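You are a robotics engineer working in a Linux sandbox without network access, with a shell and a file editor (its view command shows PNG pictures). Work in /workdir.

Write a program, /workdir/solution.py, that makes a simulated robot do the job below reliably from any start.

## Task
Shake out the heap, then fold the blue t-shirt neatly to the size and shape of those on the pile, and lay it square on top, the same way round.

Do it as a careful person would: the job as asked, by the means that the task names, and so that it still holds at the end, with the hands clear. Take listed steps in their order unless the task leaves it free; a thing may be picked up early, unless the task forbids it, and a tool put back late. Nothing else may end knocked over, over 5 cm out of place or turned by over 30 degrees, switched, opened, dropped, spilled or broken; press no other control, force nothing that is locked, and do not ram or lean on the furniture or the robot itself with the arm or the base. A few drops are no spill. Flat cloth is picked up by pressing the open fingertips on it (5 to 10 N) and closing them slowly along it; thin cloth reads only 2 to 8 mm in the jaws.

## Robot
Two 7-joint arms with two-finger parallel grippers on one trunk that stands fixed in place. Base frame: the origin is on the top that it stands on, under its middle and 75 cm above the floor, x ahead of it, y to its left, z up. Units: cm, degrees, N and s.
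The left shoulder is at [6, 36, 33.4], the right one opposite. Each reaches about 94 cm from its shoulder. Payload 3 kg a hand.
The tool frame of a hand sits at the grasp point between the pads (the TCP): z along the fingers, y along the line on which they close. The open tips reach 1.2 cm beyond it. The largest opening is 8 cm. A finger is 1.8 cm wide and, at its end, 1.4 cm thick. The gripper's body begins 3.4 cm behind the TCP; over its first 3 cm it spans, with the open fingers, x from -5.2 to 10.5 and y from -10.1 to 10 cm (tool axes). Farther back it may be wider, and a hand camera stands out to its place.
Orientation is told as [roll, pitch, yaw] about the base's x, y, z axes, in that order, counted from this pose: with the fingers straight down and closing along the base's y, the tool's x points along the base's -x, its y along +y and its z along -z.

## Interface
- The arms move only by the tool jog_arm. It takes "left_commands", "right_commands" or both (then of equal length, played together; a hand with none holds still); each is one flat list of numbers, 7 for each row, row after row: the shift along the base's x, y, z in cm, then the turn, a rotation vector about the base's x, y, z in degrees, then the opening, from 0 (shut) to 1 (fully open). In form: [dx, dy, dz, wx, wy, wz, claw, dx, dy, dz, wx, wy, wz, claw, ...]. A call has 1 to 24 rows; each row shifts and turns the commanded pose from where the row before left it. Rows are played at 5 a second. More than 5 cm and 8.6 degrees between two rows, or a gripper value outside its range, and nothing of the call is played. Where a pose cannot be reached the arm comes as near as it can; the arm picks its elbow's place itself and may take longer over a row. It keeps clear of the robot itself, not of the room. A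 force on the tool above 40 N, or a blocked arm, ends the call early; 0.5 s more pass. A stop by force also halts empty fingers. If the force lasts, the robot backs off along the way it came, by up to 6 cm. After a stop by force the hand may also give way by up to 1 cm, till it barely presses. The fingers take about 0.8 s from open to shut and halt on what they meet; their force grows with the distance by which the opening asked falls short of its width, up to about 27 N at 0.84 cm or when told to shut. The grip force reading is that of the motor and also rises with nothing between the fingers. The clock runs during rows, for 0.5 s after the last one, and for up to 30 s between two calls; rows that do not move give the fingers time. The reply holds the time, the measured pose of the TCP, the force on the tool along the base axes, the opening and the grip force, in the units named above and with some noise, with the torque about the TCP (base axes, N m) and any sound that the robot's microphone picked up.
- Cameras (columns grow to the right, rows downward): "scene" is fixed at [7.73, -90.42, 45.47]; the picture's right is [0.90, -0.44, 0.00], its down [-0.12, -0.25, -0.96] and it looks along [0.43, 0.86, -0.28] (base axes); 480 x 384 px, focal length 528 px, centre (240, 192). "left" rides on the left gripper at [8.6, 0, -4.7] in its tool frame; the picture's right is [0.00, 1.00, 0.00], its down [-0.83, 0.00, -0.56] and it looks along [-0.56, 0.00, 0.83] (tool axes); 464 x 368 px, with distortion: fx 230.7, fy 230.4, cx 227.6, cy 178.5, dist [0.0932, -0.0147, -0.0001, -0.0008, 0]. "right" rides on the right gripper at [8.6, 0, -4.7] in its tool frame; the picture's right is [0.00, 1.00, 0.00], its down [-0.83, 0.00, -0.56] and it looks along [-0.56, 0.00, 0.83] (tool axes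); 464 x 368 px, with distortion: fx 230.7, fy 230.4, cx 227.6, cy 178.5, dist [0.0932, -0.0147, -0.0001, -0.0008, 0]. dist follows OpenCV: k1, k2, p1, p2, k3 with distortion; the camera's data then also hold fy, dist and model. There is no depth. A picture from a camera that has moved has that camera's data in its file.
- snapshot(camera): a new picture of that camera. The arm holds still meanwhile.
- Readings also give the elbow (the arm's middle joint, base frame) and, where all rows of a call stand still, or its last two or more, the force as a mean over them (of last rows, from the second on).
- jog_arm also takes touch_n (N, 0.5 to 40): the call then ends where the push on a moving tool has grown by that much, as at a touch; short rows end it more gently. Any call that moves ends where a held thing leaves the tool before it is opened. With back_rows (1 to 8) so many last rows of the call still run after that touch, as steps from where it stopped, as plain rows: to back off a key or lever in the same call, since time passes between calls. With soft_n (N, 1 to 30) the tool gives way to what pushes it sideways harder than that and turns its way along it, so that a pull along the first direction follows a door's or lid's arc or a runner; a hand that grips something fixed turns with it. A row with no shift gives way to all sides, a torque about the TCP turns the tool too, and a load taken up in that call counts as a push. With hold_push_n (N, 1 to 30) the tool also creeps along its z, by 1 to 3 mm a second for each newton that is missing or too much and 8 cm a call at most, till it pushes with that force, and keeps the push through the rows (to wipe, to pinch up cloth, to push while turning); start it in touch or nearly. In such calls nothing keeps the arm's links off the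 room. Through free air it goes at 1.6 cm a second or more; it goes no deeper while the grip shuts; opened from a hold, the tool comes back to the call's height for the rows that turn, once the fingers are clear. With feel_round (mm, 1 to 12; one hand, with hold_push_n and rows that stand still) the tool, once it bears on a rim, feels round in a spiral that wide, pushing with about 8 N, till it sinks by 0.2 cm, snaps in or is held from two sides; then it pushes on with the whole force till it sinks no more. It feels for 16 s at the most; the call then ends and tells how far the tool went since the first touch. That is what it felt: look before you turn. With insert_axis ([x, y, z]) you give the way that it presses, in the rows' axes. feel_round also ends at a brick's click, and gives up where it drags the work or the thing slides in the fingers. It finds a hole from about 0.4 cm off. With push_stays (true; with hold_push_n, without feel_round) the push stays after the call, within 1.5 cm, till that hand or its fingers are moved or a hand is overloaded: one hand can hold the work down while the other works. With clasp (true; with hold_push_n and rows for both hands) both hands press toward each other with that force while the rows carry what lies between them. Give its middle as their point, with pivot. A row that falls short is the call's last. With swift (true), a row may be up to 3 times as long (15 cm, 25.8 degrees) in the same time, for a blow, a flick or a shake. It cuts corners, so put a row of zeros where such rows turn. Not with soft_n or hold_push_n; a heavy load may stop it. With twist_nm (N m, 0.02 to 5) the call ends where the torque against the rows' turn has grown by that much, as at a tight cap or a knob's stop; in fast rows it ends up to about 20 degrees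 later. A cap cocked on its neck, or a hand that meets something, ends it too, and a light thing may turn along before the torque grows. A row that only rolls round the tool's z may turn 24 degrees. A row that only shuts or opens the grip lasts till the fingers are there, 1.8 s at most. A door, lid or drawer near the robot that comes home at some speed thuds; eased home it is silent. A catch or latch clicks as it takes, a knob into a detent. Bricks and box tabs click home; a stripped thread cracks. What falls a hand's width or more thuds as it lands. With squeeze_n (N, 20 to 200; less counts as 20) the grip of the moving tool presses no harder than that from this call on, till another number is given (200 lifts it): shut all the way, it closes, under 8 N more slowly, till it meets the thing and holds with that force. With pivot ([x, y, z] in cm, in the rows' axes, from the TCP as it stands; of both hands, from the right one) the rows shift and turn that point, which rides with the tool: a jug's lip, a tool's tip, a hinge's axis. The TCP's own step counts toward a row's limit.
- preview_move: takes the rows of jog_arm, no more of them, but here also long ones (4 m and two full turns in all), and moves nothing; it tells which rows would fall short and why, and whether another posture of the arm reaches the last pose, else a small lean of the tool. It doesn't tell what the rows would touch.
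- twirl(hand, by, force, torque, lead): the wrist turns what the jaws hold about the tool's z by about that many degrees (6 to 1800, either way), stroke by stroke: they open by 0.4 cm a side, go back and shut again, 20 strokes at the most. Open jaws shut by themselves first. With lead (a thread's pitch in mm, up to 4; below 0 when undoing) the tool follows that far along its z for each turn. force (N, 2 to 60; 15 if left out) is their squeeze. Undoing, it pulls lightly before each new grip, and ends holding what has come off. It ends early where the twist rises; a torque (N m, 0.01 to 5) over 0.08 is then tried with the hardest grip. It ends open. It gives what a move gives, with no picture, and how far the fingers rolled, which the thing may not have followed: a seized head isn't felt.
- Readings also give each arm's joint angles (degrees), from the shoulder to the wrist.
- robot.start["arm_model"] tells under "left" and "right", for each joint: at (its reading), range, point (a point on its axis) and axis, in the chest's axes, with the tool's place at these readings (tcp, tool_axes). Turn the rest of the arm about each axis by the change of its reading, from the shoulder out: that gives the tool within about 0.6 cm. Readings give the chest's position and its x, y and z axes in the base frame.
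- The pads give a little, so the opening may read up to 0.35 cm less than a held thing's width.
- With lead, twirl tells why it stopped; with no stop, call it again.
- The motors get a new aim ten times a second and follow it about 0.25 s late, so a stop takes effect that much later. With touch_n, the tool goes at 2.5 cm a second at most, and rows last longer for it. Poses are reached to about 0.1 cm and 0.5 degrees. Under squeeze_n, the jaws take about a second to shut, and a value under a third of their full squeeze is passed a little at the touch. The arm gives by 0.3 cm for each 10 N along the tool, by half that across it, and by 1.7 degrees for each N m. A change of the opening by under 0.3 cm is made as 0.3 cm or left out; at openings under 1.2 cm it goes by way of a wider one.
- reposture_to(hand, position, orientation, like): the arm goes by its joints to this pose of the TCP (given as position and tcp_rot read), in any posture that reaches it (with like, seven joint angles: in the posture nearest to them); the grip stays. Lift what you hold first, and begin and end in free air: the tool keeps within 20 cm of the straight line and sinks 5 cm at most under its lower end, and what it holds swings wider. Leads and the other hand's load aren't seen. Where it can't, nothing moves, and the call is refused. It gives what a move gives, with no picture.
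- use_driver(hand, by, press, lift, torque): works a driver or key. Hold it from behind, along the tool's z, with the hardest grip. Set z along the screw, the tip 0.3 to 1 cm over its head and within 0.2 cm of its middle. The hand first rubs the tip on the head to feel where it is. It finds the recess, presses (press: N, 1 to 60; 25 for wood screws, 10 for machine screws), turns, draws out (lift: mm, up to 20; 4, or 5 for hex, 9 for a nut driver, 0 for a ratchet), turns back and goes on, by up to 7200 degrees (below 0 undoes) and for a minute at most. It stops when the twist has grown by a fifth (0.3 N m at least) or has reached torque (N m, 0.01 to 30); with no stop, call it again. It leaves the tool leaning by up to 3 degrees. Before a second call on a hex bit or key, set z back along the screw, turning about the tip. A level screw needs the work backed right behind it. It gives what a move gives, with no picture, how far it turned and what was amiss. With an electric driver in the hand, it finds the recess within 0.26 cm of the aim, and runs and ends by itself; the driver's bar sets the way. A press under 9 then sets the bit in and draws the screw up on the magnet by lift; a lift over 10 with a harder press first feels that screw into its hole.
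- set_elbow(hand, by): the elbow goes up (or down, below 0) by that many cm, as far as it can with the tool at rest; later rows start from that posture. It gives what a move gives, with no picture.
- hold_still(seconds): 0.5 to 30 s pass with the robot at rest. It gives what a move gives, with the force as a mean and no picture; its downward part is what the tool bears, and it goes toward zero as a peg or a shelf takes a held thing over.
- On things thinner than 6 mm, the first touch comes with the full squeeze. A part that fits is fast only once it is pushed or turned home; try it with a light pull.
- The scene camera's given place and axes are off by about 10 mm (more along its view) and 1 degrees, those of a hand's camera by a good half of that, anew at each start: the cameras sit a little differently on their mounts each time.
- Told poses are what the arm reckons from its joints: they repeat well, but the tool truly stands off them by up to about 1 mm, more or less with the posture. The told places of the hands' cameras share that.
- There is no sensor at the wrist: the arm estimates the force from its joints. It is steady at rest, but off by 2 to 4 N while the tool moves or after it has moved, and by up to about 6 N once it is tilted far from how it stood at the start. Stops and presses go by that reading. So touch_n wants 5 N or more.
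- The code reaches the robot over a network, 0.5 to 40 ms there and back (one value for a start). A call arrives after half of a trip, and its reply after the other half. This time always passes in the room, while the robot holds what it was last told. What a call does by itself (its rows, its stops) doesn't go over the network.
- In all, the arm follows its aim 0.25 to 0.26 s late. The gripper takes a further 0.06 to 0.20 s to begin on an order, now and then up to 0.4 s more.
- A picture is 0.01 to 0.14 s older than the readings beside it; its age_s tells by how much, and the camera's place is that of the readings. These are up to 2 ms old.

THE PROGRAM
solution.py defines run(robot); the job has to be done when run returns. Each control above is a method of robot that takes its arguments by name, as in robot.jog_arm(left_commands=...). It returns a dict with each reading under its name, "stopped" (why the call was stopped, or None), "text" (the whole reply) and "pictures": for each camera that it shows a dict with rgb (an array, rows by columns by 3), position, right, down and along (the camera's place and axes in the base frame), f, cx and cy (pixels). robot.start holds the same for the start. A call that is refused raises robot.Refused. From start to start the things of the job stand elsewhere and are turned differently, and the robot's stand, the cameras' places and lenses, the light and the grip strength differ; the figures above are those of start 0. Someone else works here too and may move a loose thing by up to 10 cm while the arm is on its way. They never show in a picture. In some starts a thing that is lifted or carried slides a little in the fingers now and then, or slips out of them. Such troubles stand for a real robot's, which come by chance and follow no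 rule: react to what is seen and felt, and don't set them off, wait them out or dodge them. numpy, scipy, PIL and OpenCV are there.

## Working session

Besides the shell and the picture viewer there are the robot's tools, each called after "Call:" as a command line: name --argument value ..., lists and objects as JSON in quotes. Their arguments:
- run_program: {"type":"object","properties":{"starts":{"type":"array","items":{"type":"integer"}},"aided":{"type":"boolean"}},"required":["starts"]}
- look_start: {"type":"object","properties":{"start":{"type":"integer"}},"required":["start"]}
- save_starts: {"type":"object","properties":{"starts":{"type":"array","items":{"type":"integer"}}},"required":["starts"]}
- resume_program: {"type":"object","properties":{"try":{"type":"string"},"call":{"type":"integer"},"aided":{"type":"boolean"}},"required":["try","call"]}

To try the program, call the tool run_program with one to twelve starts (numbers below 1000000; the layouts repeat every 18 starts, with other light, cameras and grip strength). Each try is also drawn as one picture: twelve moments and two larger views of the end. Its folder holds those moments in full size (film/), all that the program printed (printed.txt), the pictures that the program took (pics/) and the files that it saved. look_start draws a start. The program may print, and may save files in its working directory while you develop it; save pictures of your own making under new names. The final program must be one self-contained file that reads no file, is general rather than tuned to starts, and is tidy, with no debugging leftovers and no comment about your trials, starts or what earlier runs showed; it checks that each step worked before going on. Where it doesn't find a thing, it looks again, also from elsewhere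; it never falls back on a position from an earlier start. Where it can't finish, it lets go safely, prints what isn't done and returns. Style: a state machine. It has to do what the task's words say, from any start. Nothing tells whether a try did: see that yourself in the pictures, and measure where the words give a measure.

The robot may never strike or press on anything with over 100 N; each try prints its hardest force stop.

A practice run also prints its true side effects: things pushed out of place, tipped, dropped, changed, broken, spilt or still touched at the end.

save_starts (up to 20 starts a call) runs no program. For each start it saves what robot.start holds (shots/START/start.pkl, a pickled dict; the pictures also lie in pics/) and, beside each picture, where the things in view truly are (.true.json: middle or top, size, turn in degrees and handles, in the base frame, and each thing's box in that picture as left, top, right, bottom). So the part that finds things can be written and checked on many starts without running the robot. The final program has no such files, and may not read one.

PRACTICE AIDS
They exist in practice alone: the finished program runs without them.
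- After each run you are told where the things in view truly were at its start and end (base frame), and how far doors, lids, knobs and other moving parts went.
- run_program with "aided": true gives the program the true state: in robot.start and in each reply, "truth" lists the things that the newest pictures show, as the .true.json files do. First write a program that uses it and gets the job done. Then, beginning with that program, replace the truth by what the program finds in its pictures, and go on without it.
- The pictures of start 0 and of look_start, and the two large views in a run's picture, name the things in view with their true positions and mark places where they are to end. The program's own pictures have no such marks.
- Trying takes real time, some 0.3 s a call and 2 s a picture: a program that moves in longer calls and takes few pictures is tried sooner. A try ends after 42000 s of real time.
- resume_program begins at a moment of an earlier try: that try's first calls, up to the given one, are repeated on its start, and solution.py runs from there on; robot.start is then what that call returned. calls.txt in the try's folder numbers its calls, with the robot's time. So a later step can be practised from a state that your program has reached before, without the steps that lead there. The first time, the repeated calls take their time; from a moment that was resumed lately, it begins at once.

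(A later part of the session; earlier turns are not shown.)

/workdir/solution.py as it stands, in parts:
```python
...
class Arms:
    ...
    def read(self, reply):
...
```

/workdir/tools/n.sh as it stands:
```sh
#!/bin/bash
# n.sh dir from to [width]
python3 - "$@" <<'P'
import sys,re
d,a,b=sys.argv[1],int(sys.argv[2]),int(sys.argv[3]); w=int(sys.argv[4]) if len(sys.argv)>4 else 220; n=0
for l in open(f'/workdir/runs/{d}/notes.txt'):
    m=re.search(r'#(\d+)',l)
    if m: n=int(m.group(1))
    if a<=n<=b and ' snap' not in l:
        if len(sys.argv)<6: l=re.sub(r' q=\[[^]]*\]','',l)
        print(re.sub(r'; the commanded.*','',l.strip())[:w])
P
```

```bash
cd /workdir; for s in 126 128 132 134 135 137; do echo == $s; grep -E "STATE|FLAW|END|TROUBLE|PUSH|DRAG|STOP" runs/032_start$s/notes.txt | grep -v "STATE assess" | sed 's/ q=\[[^]]*\]//g' | cut -c1-210; done
```

```text
== 126
STATE survey after #0 t=0 grips=None pile=None
  #15 jog n=20T dt=3.2 t=17 re=2 l[70.7,10.1,0.4][0,0,0] F=[0,-1,-1] o=7.99 STOP stopped in row 13 (left hand): the force on the tool changed by as much as was asked; the commanded pose now l
STATE make_room after #24 t=24 grips=None pile=[(56.1, 55.7), -5.3]
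STATE shake after #30 t=31 grips=None pile=[(56.1, 55.7), -5.3]
STATE shake after #43 t=60 grips=None pile=[(56.1, 55.7), -5.3]
STATE spread after #55 t=86 grips={'left': (32.9, 20.7), 'right': (75.7, -30.4)} pile=[(56.1, 55.7), -5.3]
STATE spread after #71 t=116 grips={'left': (36.3, 28.0), 'right': (62.5, -16.3)} pile=[(56.1, 55.7), -5.3]
STATE spread after #87 t=146 grips={'left': (28.3, 21.4), 'right': (68.9, -33.5)} pile=[(56.1, 55.7), -5.3]
STATE shake after #104 t=176 grips=None pile=[(56.1, 55.7), -5.3]
STATE spread after #116 t=206 grips={'left': (30.8, 17.7), 'right': (79.0, -36.5)} pile=[(56.1, 55.7), -5.3]
STATE turn_over after #132 t=235 grips={'left': (62.5, 8.2), 'right': (35.2, -42.0)} pile=[(56.1, 55.7), -5.3]
STATE shake after #146 t=272 grips={'left': (62.5, 8.2), 'right': (35.2, -42.0)} pile=[(56.1, 55.7), -5.3]
STATE spread after #159 t=303 grips={'left': (33.7, 13.1), 'right': (82.8, -32.8)} pile=[(56.1, 55.7), -5.3]
STATE turn_over after #175 t=329 grips={'left': (65.2, -7.4), 'right': (32.4, -40.2)} pile=[(56.1, 55.7), -5.3]
STATE shake after #194 t=369 grips={'left': (65.2, -7.4), 'right': (32.4, -40.2)} pile=[(56.1, 55.7), -5.3]
END t=369 home=[(56.1, 55.7), -5.3] pile=[(56.1, 55.7), -5.3] size=(36.7, 28.0) zt=-0.77 mount=[[-0.55, 0.59, -1.11, -0.52, 0.9, 0.24], [0.07, 0.01, 5.41]]
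== 128
STATE survey after #0 t=0 grips=None pile=None
  #15 jog n=20T dt=3.1 t=17 re=2 l[59.1,-2.4,0.8][0,0,0] F=[0,2,0] o=8.00 STOP stopped in row 13 (left hand): the force on the tool changed by as much as was asked; the commanded pose now l
STATE make_room after #24 t=24 grips=None pile=[(59.7, 33.5), 52.0]
PUSH [(59.7, 33.5), 52.0] -> [(46.4, 56.8), 7.6] off 6.8
STATE shake after #40 t=42 grips=None pile=[(47.3, 56.3), 7.8]
STATE shake after #52 t=65 grips=None pile=[(47.3, 56.3), 7.8]
STATE shake after #64 t=94 grips=None pile=[(47.3, 56.3), 7.8]
STATE spread after #76 t=121 grips={'left': (26.7, 15.3), 'right': (79.7, -32.4)} pile=[(47.3, 56.3), 7.8]
STATE spread after #92 t=160 grips={'left': (38.8, 31.2), 'right': (68.9, -20.5)} pile=[(47.3, 56.3), 7.8]
STATE lay_flat after #111 t=192 grips={'left': (75.7, 17.3), 'right': (76.3, -26.4)} pile=[(47.3, 56.3), 7.8]
STATE fold_side after #123 t=224 grips={'right': (78.2, -12.0), 'left': (19.6, -11.0)} pile=[(47.3, 56.3), 7.8]
STATE fold_side after #134 t=249 grips={'left': (78.7, 10.4), 'right': (19.8, 14.7)} pile=[(47.3, 56.3), 7.8]
STATE fold_bottom after #147 t=281 grips={'left': (53.2, 11.1), 'right': (51.9, -10.2)} pile=[(47.3, 56.3), 7.8]
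FLAW 0.97 [[(34.5, 1.0), -1.7], (38.2, 28.2), 1.5]
STATE fetch_pile after #158 t=301 grips={'left': (53.2, 11.1), 'right': (51.9, -10.2)} pile=[(47.3, 56.3), 7.8]
PUSH [(47.3, 56.3), 7.7] -> [(60.6, 33.0), 51.9] off -6.8
PUSH [(60.9, 33.0), 54.8] -> [(71.4, 20.1), 25.4] off 6.8
PUSH [(71.2, 19.9), 27.5] -> [(75.0, -0.3), -3.7] off 5.9
  #187 jog n=7 dt=2.0 t=341 re=3 l[80.5,19.2,2.0][-1,-22,-89] F=[0,1,-2] o=8.00 STOP stopped in row 7 (left hand): the force on the tool passed its limit at 40 N (the readings are from after the 
TROUBLE fetch_pile stopped in row 7 (left hand): the force on the tool passed its limit at 40 N (the readings are from after the stop); the commanded pose is now the mea
STATE recover after #193 t=345 grips= pile=[(74.5, 3.6), 1.8]
FLAW 1.09 [[(34.1, 1.1), -1.6], (37.9, 28.4), 1.6]
STATE fetch_pile after #199 t=349 grips={'left': (53.2, 11.1), 'right': (51.9, -10.2)} pile=[(74.5, 3.6), 1.8]
PUSH [(74.6, 3.6), 1.7] -> [(74.4, -0.1), -3.6] off 3.5
STATE draw after #215 t=364 grips={'left': (53.2, 11.1), 'right': (51.9, -10.2)} pile=[(74.1, -0.4), -2.1]
  #224 jog n=10H dt=4.1 t=377 re=51 l[50.2,12.0,1.7][0,0,-92] F=[2,1,3] o=1.47 r[49.5,-11.0,1.8][0,0,89] F=[-1,-1,5] o=1.40 STOP stopped in row 9 (left hand): the held thing left the tool; the commanded pose is
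STATE inspect after #227 t=386 grips={'left': (53.2, 11.1), 'right': (51.9, -10.2)} pile=[(74.1, -0.4), -2.1]
FLAW 1.19 [[(75.2, -0.1), -3.2], (38.2, 28.2), 1.8]
STATE return_pile after #236 t=393 grips={'left': (53.2, 11.1), 'right': (51.9, -10.2)} pile=[(75.2, -0.1), -2.1]
PUSH [(75.2, -0.1), -2.1] -> [(75.8, -21.6), 7.4] off -2.2
  #239 jog n=8 dt=1.6 t=401 re=21 l[72.2,4.5,1.8][0,-22,-88] F=[0,2,-1] o=8.00 STOP stopped in row 6 (left hand): the force on the tool passed its limit at 40 N (the readings are from after the 
TROUBLE return_pile stopped in row 6 (left hand): the force on the tool passed its limit at 40 N (the readings are from after the stop); the commanded pose is now the mea
STATE recover after #245 t=405 grips= pile=[(75.3, -10.9), 2.7]
STATE return_pile after #245 t=405 grips={'left': (53.2, 11.1), 'right': (51.9, -10.2)} pile=[(75.3, -10.9), 2.7]
PUSH [(75.3, -10.9), 2.7] -> [(75.7, -17.2), 7.3] off -4.5
PUSH [(76.0, -16.6), 8.9] -> [(69.1, 9.9), 22.0] off -2.2
PUSH [(68.9, 9.4), 22.9] -> [(60.9, 29.4), 21.8] off 0.0
  #269 jog n=8 dt=1.5 t=443 re=16 r[71.3,3.6,1.9][0,-22,112] F=[-2,0,1] o=7.96 STOP stopped in row 5 (right hand): the force on the tool passed its limit at 40 N (the readings are from after the
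TROUBLE return_pile stopped in row 5 (right hand): the force on the tool passed its limit at 40 N (the readings are from after the stop); the commanded pose is now the me
STATE recover after #275 t=448 grips= pile=[(65.2, 18.8), 21.1]
STATE return_pile after #275 t=448 grips={'left': (53.2, 11.1), 'right': (51.9, -10.2)} pile=[(65.2, 18.8), 21.1]
PUSH [(65.2, 18.8), 21.1] -> [(61.2, 28.2), 25.6] off -2.2
PUSH [(60.9, 28.8), 26.4] -> [(53.2, 39.4), 46.7] off -6.8
PUSH [(52.8, 39.5), 46.0] -> [(59.8, 33.5), 52.3] off -2.7
FLAW 1.08 [[(59.1, 34.4), 53.2], (37.9, 28.2), 1.2]
END t=500 home=[(59.7, 33.5), 52.0] pile=[(59.2, 34.2), 53.4] size=(37.4, 28.6) zt=-0.39 mount=[[-0.52, 0.06, -0.91, -0.11, -0.18, 0.39], [0.17, 0.11, 5.14]]
== 132
STATE survey after #0 t=0 grips=None pile=None
  #15 jog n=20T dt=2.8 t=15 re=2 l[55.2,-0.8,1.1][0,0,0] F=[1,-1,0] o=8.00 STOP stopped in row 12 (left hand): the force on the tool changed by as much as was asked; the commanded pose now l
STATE make_room after #24 t=23 grips=None pile=[(72.4, 30.6), -26.2]
PUSH [(72.4, 30.6), -26.2] -> [(77.8, 51.2), -3.1] off -4.5
  #27 jog n=8 dt=1.2 t=31 re=1 l[73.6,19.6,2.1][0,22,-110] F=[0,0,-2] o=8.00 STOP stopped in row 4 (left hand): the force on the tool passed its limit at 40 N (the readings are from after the 
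TROUBLE make_room stopped in row 4 (left hand): the force on the tool passed its limit at 40 N (the readings are from after the stop); the commanded pose is now the mea
STATE recover after #33 t=35 grips= pile=[(74.4, 35.3), -17.5]
STATE make_room after #33 t=35 grips=None pile=[(74.4, 35.3), -17.5]
PUSH [(74.4, 35.3), -17.5] -> [(77.5, 48.0), -10.5] off -2.2
STATE shake after #49 t=51 grips=None pile=[(77.3, 47.4), -7.4]
STATE shake after #61 t=74 grips=None pile=[(77.3, 47.4), -7.4]
STATE spread after #73 t=100 grips={'left': (27.8, 10.1), 'right': (81.0, -30.9)} pile=[(77.3, 47.4), -7.4]
STATE spread after #90 t=129 grips={'left': (33.8, 31.1), 'right': (66.1, -23.7)} pile=[(77.3, 47.4), -7.4]
STATE lay_flat after #106 t=155 grips={'left': (72.9, 8.1), 'right': (71.0, -34.7)} pile=[(77.3, 47.4), -7.4]
STATE fold_side after #119 t=183 grips={'right': (77.4, -11.5), 'left': (18.2, -11.1)} pile=[(77.3, 47.4), -7.4]
STATE fold_side after #130 t=207 grips={'left': (77.0, 12.1), 'right': (18.1, 15.5)} pile=[(77.3, 47.4), -7.4]
STATE fold_bottom after #143 t=235 grips={'left': (51.0, 11.2), 'right': (50.4, -10.2)} pile=[(77.3, 47.4), -7.4]
FLAW 0.49 [[(32.8, -0.0), 0.2], (37.6, 28.0), 0.7]
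STATE fetch_pile after #154 t=259 grips={'left': (51.0, 11.2), 'right': (50.4, -10.2)} pile=[(77.3, 47.4), -7.4]
PUSH [(77.3, 47.4), -7.6] -> [(76.8, 43.6), -6.0] off -4.5
PUSH [(77.4, 43.5), -0.1] -> [(76.4, 33.3), -8.1] off 2.2
PUSH [(76.6, 33.1), -5.8] -> [(73.5, 0.2), -2.6] off -0.7
  #183 jog n=12 dt=2.4 t=294 re=4 l[75.0,27.7,2.4][0,-22,-95] F=[0,0,0] o=8.00 STOP stopped in row 10 (left hand): the force on the tool passed its limit at 40 N (the readings are from after the
TROUBLE fetch_pile stopped in row 10 (left hand): the force on the tool passed its limit at 40 N (the readings are from after the stop); the commanded pose is now the me
STATE recover after #189 t=298 grips= pile=[(74.7, 11.8), 0.0]
FLAW 0.61 [[(32.8, 0.0), 0.3], (38.2, 28.4), 0.6]
STATE fetch_pile after #195 t=302 grips={'left': (51.0, 11.2), 'right': (50.4, -10.2)} pile=[(74.7, 11.8), 0.0]
PUSH [(74.6, 11.8), 0.1] -> [(74.1, 0.2), -2.6] off 0.1
STATE draw after #211 t=317 grips={'left': (51.0, 11.2), 'right': (50.4, -10.2)} pile=[(74.8, -0.2), 1.1]
STATE inspect after #222 t=336 grips={'left': (51.0, 11.2), 'right': (50.4, -10.2)} pile=[(74.8, -0.2), 1.1]
STATE take_off after #231 t=344 grips={'left': (51.0, 11.2), 'right': (50.4, -10.2)} pile=[(74.8, -0.2), 1.1]
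STATE make_room after #244 t=374 grips={'left': (51.0, 11.2), 'right': (50.4, -10.2)} pile=[(74.8, -0.2), 1.1]
PUSH [(74.8, -0.2), 1.1] -> [(74.6, 6.1), 4.4] off -4.5
PUSH [(75.3, 5.3), 5.8] -> [(76.0, 26.8), -7.6] off 2.2
PUSH [(76.6, 26.0), -6.4] -> [(78.0, 36.2), -7.7] off 0.0
PUSH [(77.9, 35.4), -6.8] -> [(79.7, 48.4), -7.8] off 0.0
STATE shake after #291 t=432 grips={'left': (51.0, 11.2), 'right': (50.4, -10.2)} pile=[(79.7, 47.5), -7.2]
END t=432 home=[(72.4, 30.6), -26.2] pile=[(79.7, 47.5), -7.2] size=(37.4, 28.9) zt=-0.13 mount=[[-0.47, 0.45, 0.06, 0.14, 0.02, 0.47], [0.09, 0.03, 5.36]]
== 134
STATE survey after #0 t=0 grips=None pile=None
  #15 jog n=20T dt=3.2 t=17 re=2 l[68.7,5.4,0.6][0,0,0] F=[-1,1,-1] o=8.00 STOP stopped in row 13 (left hand): the force on the tool changed by as much as was asked; the commanded pose now l
STATE make_room after #24 t=25 grips=None pile=[(68.2, 44.6), -1.1]
PUSH [(68.2, 44.6), -1.1] -> [(68.3, 52.7), -1.1] off 0.0
STATE shake after #40 t=44 grips=None pile=[(68.2, 51.7), 0.3]
STATE shake after #52 t=66 grips=None pile=[(68.2, 51.7), 0.3]
STATE spread after #64 t=92 grips={'left': (30.7, 15.7), 'right': (79.7, -35.7)} pile=[(68.2, 51.7), 0.3]
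STATE spread after #80 t=122 grips={'left': (36.4, 33.8), 'right': (64.5, -15.7)} pile=[(68.2, 51.7), 0.3]
STATE spread after #95 t=152 grips={'left': (80.5, 7.2), 'right': (31.2, -34.9)} pile=[(68.2, 51.7), 0.3]
STATE shake after #113 t=186 grips=None pile=[(68.2, 51.7), 0.3]
STATE spread after #127 t=223 grips={'left': (34.4, 18.9), 'right': (78.3, -31.1)} pile=[(68.2, 51.7), 0.3]
STATE lay_flat after #144 t=255 grips={'left': (64.7, -14.5), 'right': (35.4, -37.9)} pile=[(68.2, 51.7), 0.3]
STATE shake after #160 t=284 grips={'left': (64.7, -14.5), 'right': (35.4, -37.9)} pile=[(68.2, 51.7), 0.3]
STATE shake after #173 t=315 grips={'left': (64.7, -14.5), 'right': (35.4, -37.9)} pile=[(68.2, 51.7), 0.3]
STATE spread after #185 t=339 grips={'left': (25.0, 20.5), 'right': (76.1, -29.2)} pile=[(68.2, 51.7), 0.3]
END t=339 home=[(68.2, 44.6), -1.1] pile=[(68.2, 51.7), 0.3] size=(37.4, 29.0) zt=-0.64 mount=[[-0.2, 0.27, 0.37, -0.05, -0.05, -0.26], [0.1, 0.04, 5.02]]
== 135
STATE survey after #0 t=0 grips=None pile=None
  #15 jog n=20T dt=3.1 t=17 re=2 l[54.1,-2.6,0.9][0,0,0] F=[-1,-1,0] o=8.00 STOP stopped in row 13 (left hand): the force on the tool changed by as much as was asked; the commanded pose now l
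STATE make_room after #24 t=25 grips=None pile=[(80.1, 25.9), -29.1]
DRAG [(80.1, 25.9), -29.1] -> [(67.1, 33.4), -29.1]
PUSH [(68.2, 32.7), -28.9] -> [(73.9, 48.5), -10.8] off -4.5
  #36 jog n=6 dt=1.6 t=45 re=2 l[72.8,27.0,2.1][0,22,-106] F=[0,0,-1] o=8.00 STOP stopped in row 6 (left hand): the force on the tool passed its limit at 40 N (the readings are from after the 
TROUBLE make_room stopped in row 6 (left hand): the force on the tool passed its limit at 40 N (the readings are from after the stop); the commanded pose is now the mea
STATE recover after #42 t=49 grips= pile=[(72.3, 43.0), -13.6]
STATE make_room after #42 t=49 grips=None pile=[(72.3, 43.0), -13.6]
PUSH [(72.3, 43.0), -13.6] -> [(73.3, 47.8), -11.0] off -2.2
STATE shake after #58 t=64 grips=None pile=[(72.9, 47.7), -8.8]
STATE shake after #70 t=92 grips=None pile=[(72.9, 47.7), -8.8]
STATE spread after #82 t=117 grips={'left': (25.5, 3.5), 'right': (80.8, -32.2)} pile=[(72.9, 47.7), -8.8]
TROUBLE spread the right hand holds no cloth
STATE recover after #85 t=130 grips= pile=[(72.9, 47.7), -8.8]
STATE spread after #93 t=138 grips={'left': (26.7, 3.0), 'right': (79.7, -31.1)} pile=[(72.9, 47.7), -8.8]
STATE spread after #107 t=170 grips={'left': (62.2, 14.7), 'right': (40.0, -40.3)} pile=[(72.9, 47.7), -8.8]
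TROUBLE spread the right hand holds no cloth
STATE recover after #110 t=182 grips= pile=[(72.9, 47.7), -8.8]
STATE spread after #118 t=189 grips={'left': (60.2, 14.3), 'right': (38.9, -37.8)} pile=[(72.9, 47.7), -8.8]
STATE lay_flat after #137 t=220 grips={'left': (57.9, -7.3), 'right': (31.0, -37.3)} pile=[(72.9, 47.7), -8.8]
STATE lay_flat after #152 t=249 grips={'left': (34.9, -23.6), 'right': (79.1, -20.4)} pile=[(72.9, 47.7), -8.8]
STATE spread after #165 t=280 grips={'left': (46.5, 29.6), 'right': (43.3, -17.4)} pile=[(72.9, 47.7), -8.8]
STATE lay_flat after #185 t=310 grips={'left': (79.5, 6.9), 'right': (71.8, -37.2)} pile=[(72.9, 47.7), -8.8]
STATE fold_side after #197 t=337 grips={'right': (78.6, -10.9), 'left': (18.4, -10.7)} pile=[(72.9, 47.7), -8.8]
STATE fold_side after #208 t=361 grips={'left': (78.6, 11.9), 'right': (19.1, 15.5)} pile=[(72.9, 47.7), -8.8]
STATE fold_bottom after #221 t=389 grips={'left': (52.4, 11.9), 'right': (51.6, -10.1)} pile=[(72.9, 47.7), -8.8]
FLAW 0.79 [[(34.3, 0.8), 1.4], (38.5, 28.8), 0.9]
STATE fetch_pile after #232 t=415 grips={'left': (52.4, 11.9), 'right': (51.6, -10.1)} pile=[(72.9, 47.7), -8.8]
PUSH [(72.9, 47.7), -8.5] -> [(73.1, 30.9), 9.6] off -4.5
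PUSH [(73.9, 31.3), 14.1] -> [(75.7, 1.8), -3.5] off 2.0
  #252 jog n=10 dt=1.8 t=441 re=2 l[77.0,32.3,2.0][0,-22,-87] F=[-1,0,-2] o=8.00 STOP stopped in row 7 (left hand): the force on the tool passed its limit at 40 N (the readings are from after the 
TROUBLE fetch_pile stopped in row 7 (left hand): the force on the tool passed its limit at 40 N (the readings are from after the stop); the commanded pose is now the mea
STATE recover after #258 t=445 grips= pile=[(75.7, 16.6), 5.4]
FLAW 1.14 [[(34.3, 0.8), 1.4], (39.1, 29.4), 0.9]
STATE fetch_pile after #264 t=449 grips={'left': (52.4, 11.9), 'right': (51.6, -10.1)} pile=[(75.7, 16.6), 5.4]
PUSH [(75.7, 16.5), 5.6] -> [(75.7, 1.8), -2.3] off 1.2
STATE draw after #280 t=469 grips={'left': (52.4, 11.9), 'right': (51.6, -10.1)} pile=[(75.7, 1.7), -0.0]
STATE inspect after #291 t=492 grips={'left': (52.4, 11.9), 'right': (51.6, -10.1)} pile=[(75.7, 1.7), -0.0]
STATE take_off after #300 t=501 grips={'left': (52.4, 11.9), 'right': (51.6, -10.1)} pile=[(75.7, 1.7), -0.0]
STATE make_room after #313 t=529 grips={'left': (52.4, 11.9), 'right': (51.6, -10.1)} pile=[(75.7, 1.7), -0.0]
PUSH [(75.7, 1.7), -0.0] -> [(75.4, 9.8), 6.0] off -4.5
PUSH [(75.1, 9.0), 9.1] -> [(74.6, 25.8), -2.9] off 2.2
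PUSH [(75.0, 25.0), -0.8] -> [(75.3, 31.2), -3.1] off 0.0
PUSH [(75.4, 30.6), -1.6] -> [(77.7, 47.2), -12.3] off 2.2
STATE shake after #360 t=590 grips={'left': (52.4, 11.9), 'right': (51.6, -10.1)} pile=[(78.1, 46.4), -11.0]
END t=590 home=[(80.1, 25.9), -29.1] pile=[(78.1, 46.4), -11.0] size=(37.5, 28.9) zt=-0.31 mount=[[-0.31, 0.37, 0.13, -0.51, -0.22, 0.26], [0.01, -0.02, 5.15]]
== 137
STATE survey after #0 t=0 grips=None pile=None
  #15 jog n=20T dt=3.3 t=15 re=2 l[48.0,-5.8,0.5][0,0,0] F=[0,0,0] o=7.99 STOP stopped in row 14 (left hand): the force on the tool changed by as much as was asked; the commanded pose now l
STATE make_room after #24 t=22 grips=None pile=[(76.8, 22.9), 5.0]
PUSH [(76.8, 22.9), 5.0] -> [(76.5, 27.8), 2.3] off 2.2
PUSH [(76.9, 27.3), 0.6] -> [(76.9, 24.3), 0.6] off 0.0
DRAG [(77.7, 24.3), 4.4] -> [(72.5, 21.3), 4.4]
PUSH [(72.7, 21.4), 4.6] -> [(73.2, 42.8), -7.0] off 2.2
PUSH [(73.1, 42.4), -4.1] -> [(73.9, 47.2), -11.7] off 4.5
STATE shake after #79 t=89 grips=None pile=[(74.0, 46.8), -10.2]
STATE shake after #91 t=117 grips=None pile=[(74.0, 46.8), -10.2]
STATE spread after #103 t=145 grips={'left': (24.2, 5.1), 'right': (78.5, -31.2)} pile=[(74.0, 46.8), -10.2]
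STATE spread after #121 t=171 grips={'left': (72.6, 5.3), 'right': (37.7, -38.4)} pile=[(74.0, 46.8), -10.2]
STATE lay_flat after #138 t=200 grips={'left': (77.5, 16.6), 'right': (79.2, -26.2)} pile=[(74.0, 46.8), -10.2]
STATE fold_side after #151 t=231 grips={'right': (78.6, -11.1), 'left': (19.2, -13.4)} pile=[(74.0, 46.8), -10.2]
STATE fold_side after #162 t=255 grips={'left': (78.1, 11.9), 'right': (19.4, 12.0)} pile=[(74.0, 46.8), -10.2]
STATE fold_bottom after #174 t=277 grips={'left': (51.9, 11.1), 'right': (52.3, -10.6)} pile=[(74.0, 46.8), -10.2]
FLAW 0.51 [[(34.5, -0.4), 2.7], (37.3, 27.9), 0.8]
STATE fetch_pile after #185 t=301 grips={'left': (51.9, 11.1), 'right': (52.3, -10.6)} pile=[(74.0, 46.8), -10.2]
PUSH [(74.0, 46.8), -10.2] -> [(73.2, 36.6), 4.1] off -6.8
PUSH [(73.5, 36.5), 8.5] -> [(74.6, 1.5), -1.0] off 0.7
STATE draw after #211 t=332 grips={'left': (51.9, 11.1), 'right': (52.3, -10.6)} pile=[(74.7, 1.5), 2.3]
STATE inspect after #222 t=352 grips={'left': (51.9, 11.1), 'right': (52.3, -10.6)} pile=[(74.7, 1.5), 2.3]
FLAW 0.89 [[(76.0, 1.7), 1.9], (37.9, 29.0), 1.3]
STATE return_pile after #231 t=362 grips={'left': (51.9, 11.1), 'right': (52.3, -10.6)} pile=[(76.0, 1.7), 2.3]
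PUSH [(76.0, 1.7), 2.3] -> [(76.3, 18.6), -1.1] off 0.0
PUSH [(76.9, 18.3), -0.4] -> [(77.0, 22.1), 0.4] off -2.2
FLAW 0.91 [[(77.2, 22.7), 1.2], (38.2, 29.0), 1.4]
END t=399 home=[(76.8, 22.9), 5.0] pile=[(76.9, 22.7), 2.1] size=(37.1, 28.6) zt=-0.72 mount=[[0.3, 0.35, -1.0, -0.86, 0.26, 0.1], [0.13, 0.06, 5.14]]
```

```bash
cd /workdir && python3 tools/ends.py 032
```

```text
032_start128 ['FLAW 0.97 [[(34.5, 1.0), -1.7], (38.2, 28.2), 1.5]', 'FLAW 1.09 [[(34.1, 1.1), -1.6], (37.9, 28.4), 1.6]', 'FLAW 1.19 [[(75.2, -0.1), -3.2], (38.2, 28.2), 1.8]', 'FLAW 1.08 [[(59.1, 34.4), 53.2], (37.9, 28.2), 1.2]']
   230 pile [(74.1, -0.4), -2.1] slabs [([74.5, -0.4, 0.5], 86.0)] corners [(-16.1, 14.6), (-14.9, -13.7), (18.8, 13.6), (19.6, -12.0)] neck (-17.4, 0.7) top 7.6
   308 pile [(59.7, 33.5), 52.0] slabs [([58.8, 33.9, 0.5], 143.0)] corners [(-16.2, 14.0), (-15.1, -13.5), (19.2, -12.6), (19.2, 12.8)] neck (-17.3, 0.5) top 7.4
032_start132 ['FLAW 0.49 [[(32.8, -0.0), 0.2], (37.6, 28.0), 0.7]', 'FLAW 0.61 [[(32.8, 0.0), 0.3], (38.2, 28.4), 0.6]']
   225 pile [(74.8, -0.2), 1.1] slabs [([75.3, -0.1, 2.7], 89.0), ([74.3, 0.0, 0.7], 88.0)] corners [(-15.2, 14.3), (-14.0, -15.6), (19.6, -13.0), (20.3, 12.7)] neck (-18.3, -0.5) top 10.1
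   225 pile [(74.8, -0.2), 1.1] slabs [([75.3, -0.1, 2.7], 89.0), ([74.3, 0.0, 0.7], 88.0)] corners [(-15.2, 14.3), (-14.0, -15.6), (19.6, -13.0), (20.3, 12.7)] neck (-18.3, -0.5) top 10.1
032_start135 ['FLAW 0.79 [[(34.3, 0.8), 1.4], (38.5, 28.8), 0.9]', 'FLAW 1.14 [[(34.3, 0.8), 1.4], (39.1, 29.4), 0.9]']
   294 pile [(75.7, 1.7), -0.0] slabs [([75.7, 1.8, 2.6], 89.0), ([75.5, 1.9, 0.5], 88.0)] corners [(-15.0, -14.9), (-13.4, 15.7), (20.3, -13.4), (21.5, 13.2)] neck (-17.6, 0.2) top 7.2
   294 pile [(75.7, 1.7), -0.0] slabs [([75.7, 1.8, 2.6], 89.0), ([75.5, 1.9, 0.5], 88.0)] corners [(-15.0, -14.9), (-13.4, 15.7), (20.3, -13.4), (21.5, 13.2)] neck (-17.6, 0.2) top 7.2
032_start137 ['FLAW 0.51 [[(34.5, -0.4), 2.7], (37.3, 27.9), 0.8]', 'FLAW 0.89 [[(76.0, 1.7), 1.9], (37.9, 29.0), 1.3]', 'FLAW 0.91 [[(77.2, 22.7), 1.2], (38.2, 29.0), 1.4]']
   225 pile [(74.7, 1.5), 2.3] slabs [([75.1, 1.5, 2.2], 91.0), ([74.8, 1.6, 0.1], 89.0)] corners [(-15.5, 13.3), (-14.9, -14.6), (19.4, -12.7), (19.8, 13.7)] neck (-16.4, 0.1) top 7.6
   254 pile [(76.8, 22.9), 5.0] slabs [([76.0, 22.4, 2.2], 90.0), ([75.8, 21.9, 0.1], 89.0)] corners [(-15.5, 13.3), (-14.7, -14.6), (19.5, -12.6), (19.8, 13.7)] neck (-16.3, 0.2) top 7.6
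```

View /workdir/view/a.png

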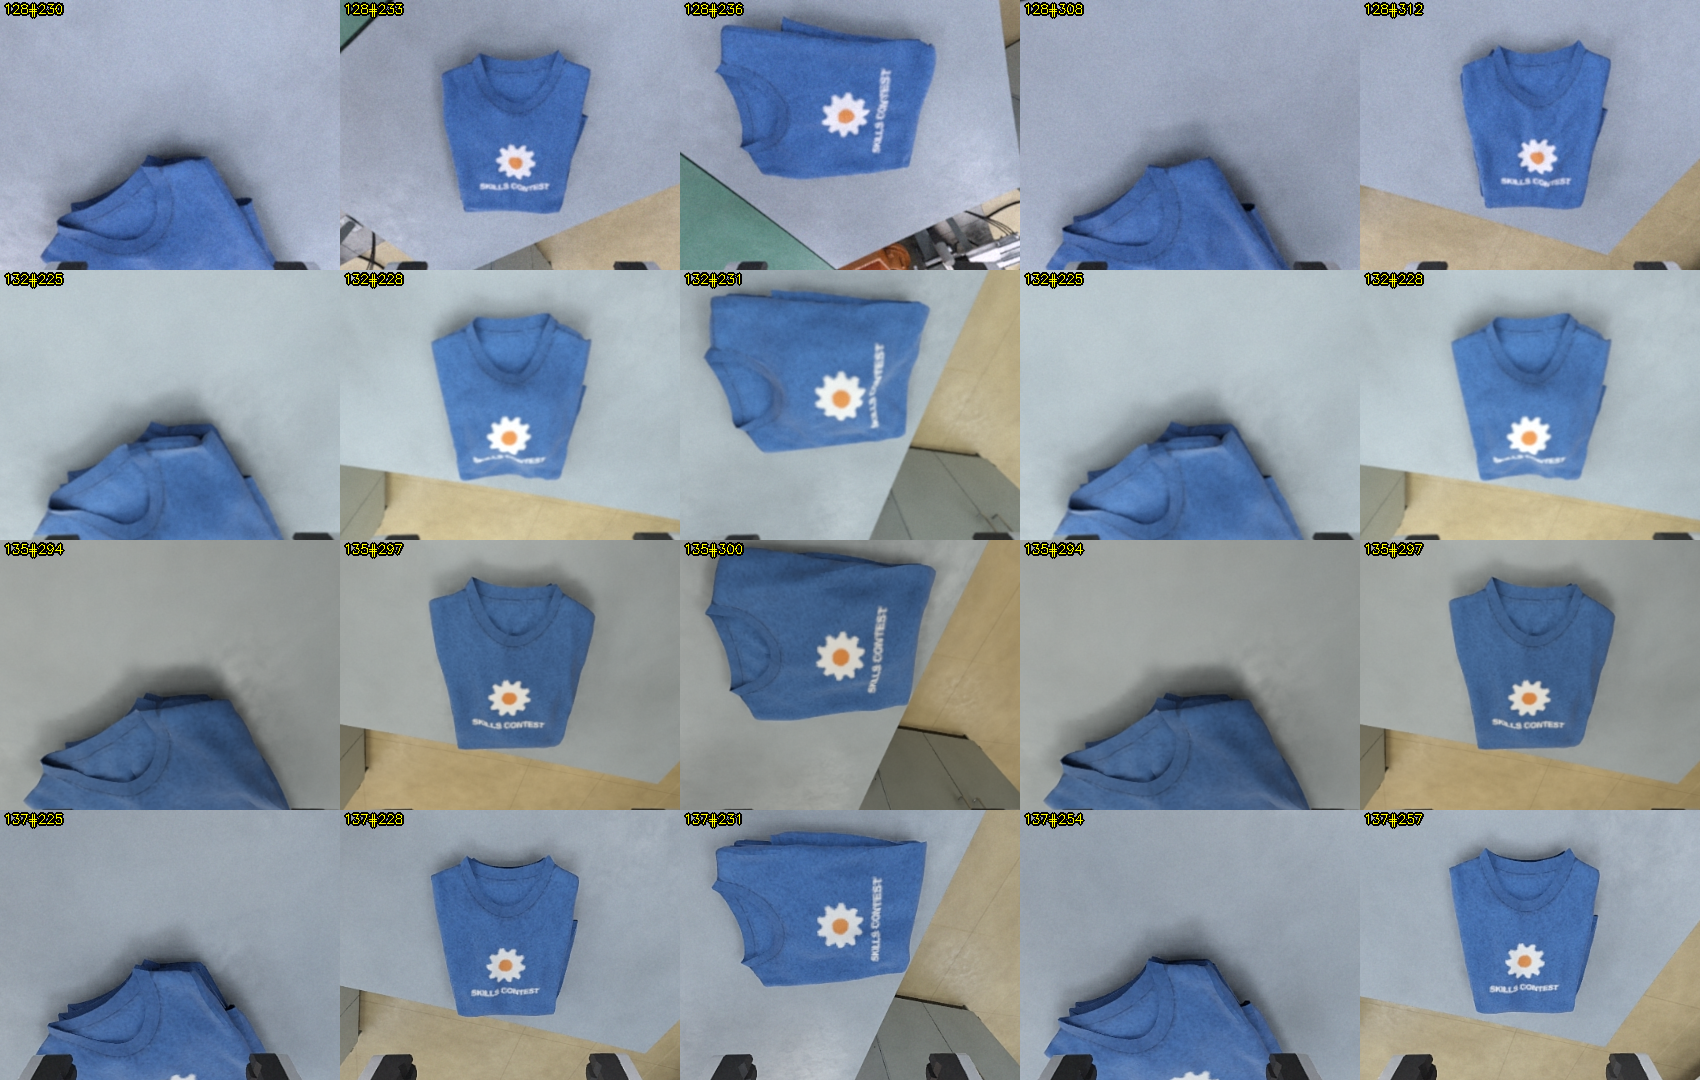

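```bash
cd /workdir && for d in runs/0[12]*_* runs/03*; do [ -f $d/notes.txt ] || continue; n=$(grep -c "^PUSH" $d/notes.txt); [ $n -gt 0 ] && echo $d $(grep -E "^PUSH_HEIGHT" $d/solution.py) pushes $n stops $(grep -A5 "^PUSH" $d/notes.txt | grep -c "passed its limit"); done; tools/n.sh 032_start128 184 187 260 q; tools/n.sh 032_start132 24 27 260 q;  tools/n.sh 032_start135 249 252 260 q; tools/n.sh 031_start125 240 243 260 q; tools/n.sh 032_start137 200 205 260 q; python3 - <<'E'
import json,glob
for f in sorted(glob.glob('/workdir/shots/2/pics/*.true.json'))[:3]:
    print(open(f).read()[:1500].replace('\n','').replace('  ',''))
E
```

```text
runs/026_start37 PUSH_HEIGHT = 1.75 pushes 10 stops 0
runs/026_start38 PUSH_HEIGHT = 1.75 pushes 9 stops 1
runs/026_start39 PUSH_HEIGHT = 1.75 pushes 12 stops 0
runs/026_start40 PUSH_HEIGHT = 1.75 pushes 10 stops 0
runs/026_start41 PUSH_HEIGHT = 1.75 pushes 10 stops 0
runs/026_start42 PUSH_HEIGHT = 1.75 pushes 11 stops 0
runs/026_start44 PUSH_HEIGHT = 1.75 pushes 4 stops 0
runs/026_start45 PUSH_HEIGHT = 1.75 pushes 5 stops 0
runs/026_start47 PUSH_HEIGHT = 1.75 pushes 5 stops 0
runs/026_start51 PUSH_HEIGHT = 1.75 pushes 6 stops 0
runs/027_start56 PUSH_HEIGHT = 1.75 pushes 1 stops 0
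runs/027_start60 PUSH_HEIGHT = 1.75 pushes 1 stops 0
runs/027_start64 PUSH_HEIGHT = 1.75 pushes 1 stops 0
runs/028_start74 PUSH_HEIGHT = 1.75 pushes 1 stops 0
runs/028_start78 PUSH_HEIGHT = 1.75 pushes 2 stops 0
runs/028_start81 PUSH_HEIGHT = 1.75 pushes 6 stops 0
runs/028_start82 PUSH_HEIGHT = 1.75 pushes 4 stops 0
runs/029_start101 PUSH_HEIGHT = 1.75 pushes 2 stops 0
runs/029_start92 PUSH_HEIGHT = 1.75 pushes 1 stops 0
runs/029_start96 PUSH_HEIGHT = 1.75 pushes 1 stops 0
runs/029_start97 PUSH_HEIGHT = 1.75 pushes 6 stops 0
runs/031_start109 PUSH_HEIGHT = 1.75 pushes 6 stops 0
runs/031_start111 PUSH_HEIGHT = 1.75 pushes 7 stops 0
runs/031_start112 PUSH_HEIGHT = 1.75 pushes 6 stops 0
runs/031_start120 PUSH_HEIGHT = 1.75 pushes 1 stops 0
runs/031_start123 PUSH_HEIGHT = 1.75 pushes 6 stops 0
runs/031_start125 PUSH_HEIGHT = 1.75 pushes 6 stops 2
runs/032_start128 PUSH_HEIGHT = 1.9 pushes 12 stops 3
runs/032_start132 PUSH_HEIGHT = 1.9 pushes 10 stops 2
runs/032_start134 PUSH_HEIGHT = 1.9 pushes 1 stops 0
runs/032_start135 PUSH_HEIGHT = 1.9 pushes 9 stops 2
runs/032_start137 PUSH_HEIGHT = 1.9 pushes 8 stops 0
PUSH [(71.2, 19.9), 27.5] -> [(75.0, -0.3), -3.7] off 5.9
#185 jog n=5S dt=2.9 t=337 re=1 l[68.6,39.0,14.4][0,-22,-64] F=[2,1,0] o=8.00 q=[-1,26,-5,114,38,39,-99] r[39.0,-44.9,40.0][0,0,20] F=[-2,-1,3] o=8.00 q=[-19,-40,3,145,2,75,-37]
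#186 jog n=7 dt=1.9 t=339 re=1 l[69.9,36.4,1.5][0,-22,-65] F=[0,2,1] o=8.00 q=[-3,43,1,107,45,28,-106]
#187 jog n=7 dt=2.0 t=341 re=3 l[80.5,19.2,2.0][-1,-22,-89] F=[0,1,-2] o=8.00 q=[8,64,0,66,28,51,-99] STOP stopped in row 7 (left hand): the force on the tool passed its limit at 40 N (the readings are from after the
STATE make_room after #24 t=23 grips=None pile=[(72.4, 30.6), -26.2]
PUSH [(72.4, 30.6), -26.2] -> [(77.8, 51.2), -3.1] off -4.5
#25 jog n=10S dt=4.3 t=28 re=2 l[68.0,11.8,14.7][0,22,-117] F=[0,0,-2] o=8.00 q=[20,34,6,99,-33,52,-70] r[39.0,-45.0,40.0][0,0,20] F=[1,-1,-2] o=8.00 q=[-15,-40,-1,145,0,74,-35]
#26 jog n=7 dt=2.0 t=30 re=1 l[69.5,14.6,1.7][0,22,-116] F=[0,-3,-2] o=8.00 q=[20,48,2,95,-38,41,-65]
#27 jog n=8 dt=1.2 t=31 re=1 l[73.6,19.6,2.1][0,22,-110] F=[0,0,-2] o=8.00 q=[16,52,2,88,-34,44,-67] STOP stopped in row 4 (left hand): the force on the tool passed its limit at 40 N (the readings are from after the
PUSH [(73.9, 31.3), 14.1] -> [(75.7, 1.8), -3.5] off 2.0
#250 jog n=5S dt=2.7 t=437 re=1 l[72.6,50.0,14.7][0,-22,-80] F=[-1,-2,-2] o=8.00 q=[-17,37,0,93,27,56,-113] r[39.0,-44.9,40.0][0,0,20] F=[1,0,2] o=8.00 q=[-18,-40,3,145,2,75,-37]
#251 jog n=8 dt=2.1 t=439 re=1 l[72.9,47.1,1.4][0,-22,-79] F=[-1,-1,-2] o=8.00 q=[-16,51,4,91,29,43,-115]
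#252 jog n=10 dt=1.8 t=441 re=2 l[77.0,32.3,2.0][0,-22,-87] F=[-1,0,-2] o=8.00 q=[-5,54,5,83,26,45,-108] STOP stopped in row 7 (left hand): the force on the tool passed its limit at 40 N (the readings are from after the
FLAW 1.04 [[(74.8, 0.3), 2.9], (36.7, 29.3), 0.9]
STATE return_pile after #240 t=410 grips={'left': (50.7, 11.7), 'right': (50.6, -10.5)} pile=[(74.1, 0.8), 1.5]
PUSH [(74.1, 0.8), 1.5] -> [(74.5, 22.3), -1.2] off 0.0
#241 jog n=5S dt=3.3 t=413 re=1 l[35.0,51.9,40.0][0,-1,-20] F=[1,2,0] o=8.00 q=[6,-48,-27,146,-20,79,-29] r[73.7,-17.5,14.1][0,-22,89] F=[-2,-1,2] o=7.97 q=[-1,39,15,94,18,45,-91]
#242 jog n=9 dt=2.3 t=416 re=7 r[73.7,-14.7,0.9][0,-22,89] F=[-3,-1,-1] o=7.97 q=[2,55,15,88,16,34,-92]
#243 jog n=8 dt=2.0 t=418 re=21 r[74.1,1.5,1.1][0,-22,89] F=[-2,-2,0] o=7.97 q=[17,65,14,70,13,37,-77] STOP stopped in row 8 (right hand): the force on the tool passed its limit at 40 N (the readings are from after the
TROUBLE return_pile stopped in row 8 (right hand): the force on the tool passed its limit at 40 N (the readings are from after the stop)
STATE recover after #243 t=418 grips= pile=[(74.3, 11.5), -1.2]
STATE return_pile after #243 t=418 grips={'left': (50.7, 11.7), 'right': (50.6, -10.5)} pile=[(74.3, 11.5), -1.2]
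PUSH [(74.3, 11.5), -1.2] -> [(75.2, 24.6), -3.9] off 0.0
PUSH [(73.5, 36.5), 8.5] -> [(74.6, 1.5), -1.0] off 0.7
#202 jog n=5S dt=3.5 t=321 re=1 l[72.7,54.9,14.2][0,-22,-86] F=[-1,1,-2] o=7.99 q=[-12,42,-11,85,32,64,-124] r[39.0,-45.0,40.0][0,0,20] F=[-1,0,0] o=7.99 q=[-17,-40,2,145,1,74,-36]
#203 jog n=9 dt=3.0 t=324 re=3 l[72.9,52.0,1.1][0,-22,-85] F=[-1,1,0] o=7.99 q=[-12,54,-7,84,35,52,-126]
#204 jog n=12 dt=3.7 t=327 re=6 l[75.4,17.1,1.2][0,-22,-91] F=[-2,2,0] o=7.99 q=[13,56,-1,83,35,43,-105]
#205 jog n=2 dt=0.9 t=328 re=1 l[75.5,20.0,1.2][0,-22,-91] F=[0,1,1] o=7.99 q=[11,55,-1,84,34,43,-107]
{"time_s": 0.0, "things": [{"name": "blue t-shirt", "centre": [69.5, -29.2, 3.5], "corners": [[58.1, -27.7, -0.6], [71.4, -45.0, -0.2], [82.6, -29.8, 0.1], [71.1, -19.4, 5.3]], "top_z": 13.5, "own_corners": [[61.9, -34.7, -0.4], [69.5, -27.0, -0.7], [69.1, -44.1, 0.3], [60.5, -27.6, -0.8]], "lies_open": 0.12, "neck": [80.6, -26.3, -0.4], "box": [-20, 33, 122, 196]}]}
{"time_s": 0.0, "things": [{"name": "blue t-shirt", "centre": [69.5, -29.2, 3.5], "corners": [[58.1, -27.7, -0.6], [71.4, -45.0, -0.2], [82.6, -29.8, 0.1], [71.1, -19.4, 5.3]], "top_z": 13.5, "own_corners": [[61.9, -34.7, -0.4], [69.5, -27.0, -0.7], [69.1, -44.1, 0.3], [60.5, -27.6, -0.8]], "lies_open": 0.12, "neck": [80.6, -26.3, -0.4], "box": [224, 122, 382, 249]}]}
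{"time_s": 0.0, "things": [{"name": "blue t-shirt", "centre": [69.5, -29.2, 3.5], "corners": [[58.1, -27.7, -0.6], [71.4, -45.0, -0.2], [82.6, -29.8, 0.1], [71.1, -19.4, 5.3]], "top_z": 13.5, "own_corners": [[61.9, -34.7, -0.4], [69.5, -27.0, -0.7], [69.1, -44.1, 0.3], [60.5, -27.6, -0.8]], "lies_open": 0.12, "neck": [80.6, -26.3, -0.4], "box": [33, 268, 243, 384]}]}
```

```bash
cd /workdir && python3 tools/seq.py 032 126,134,135
```

```text
(no output)
```

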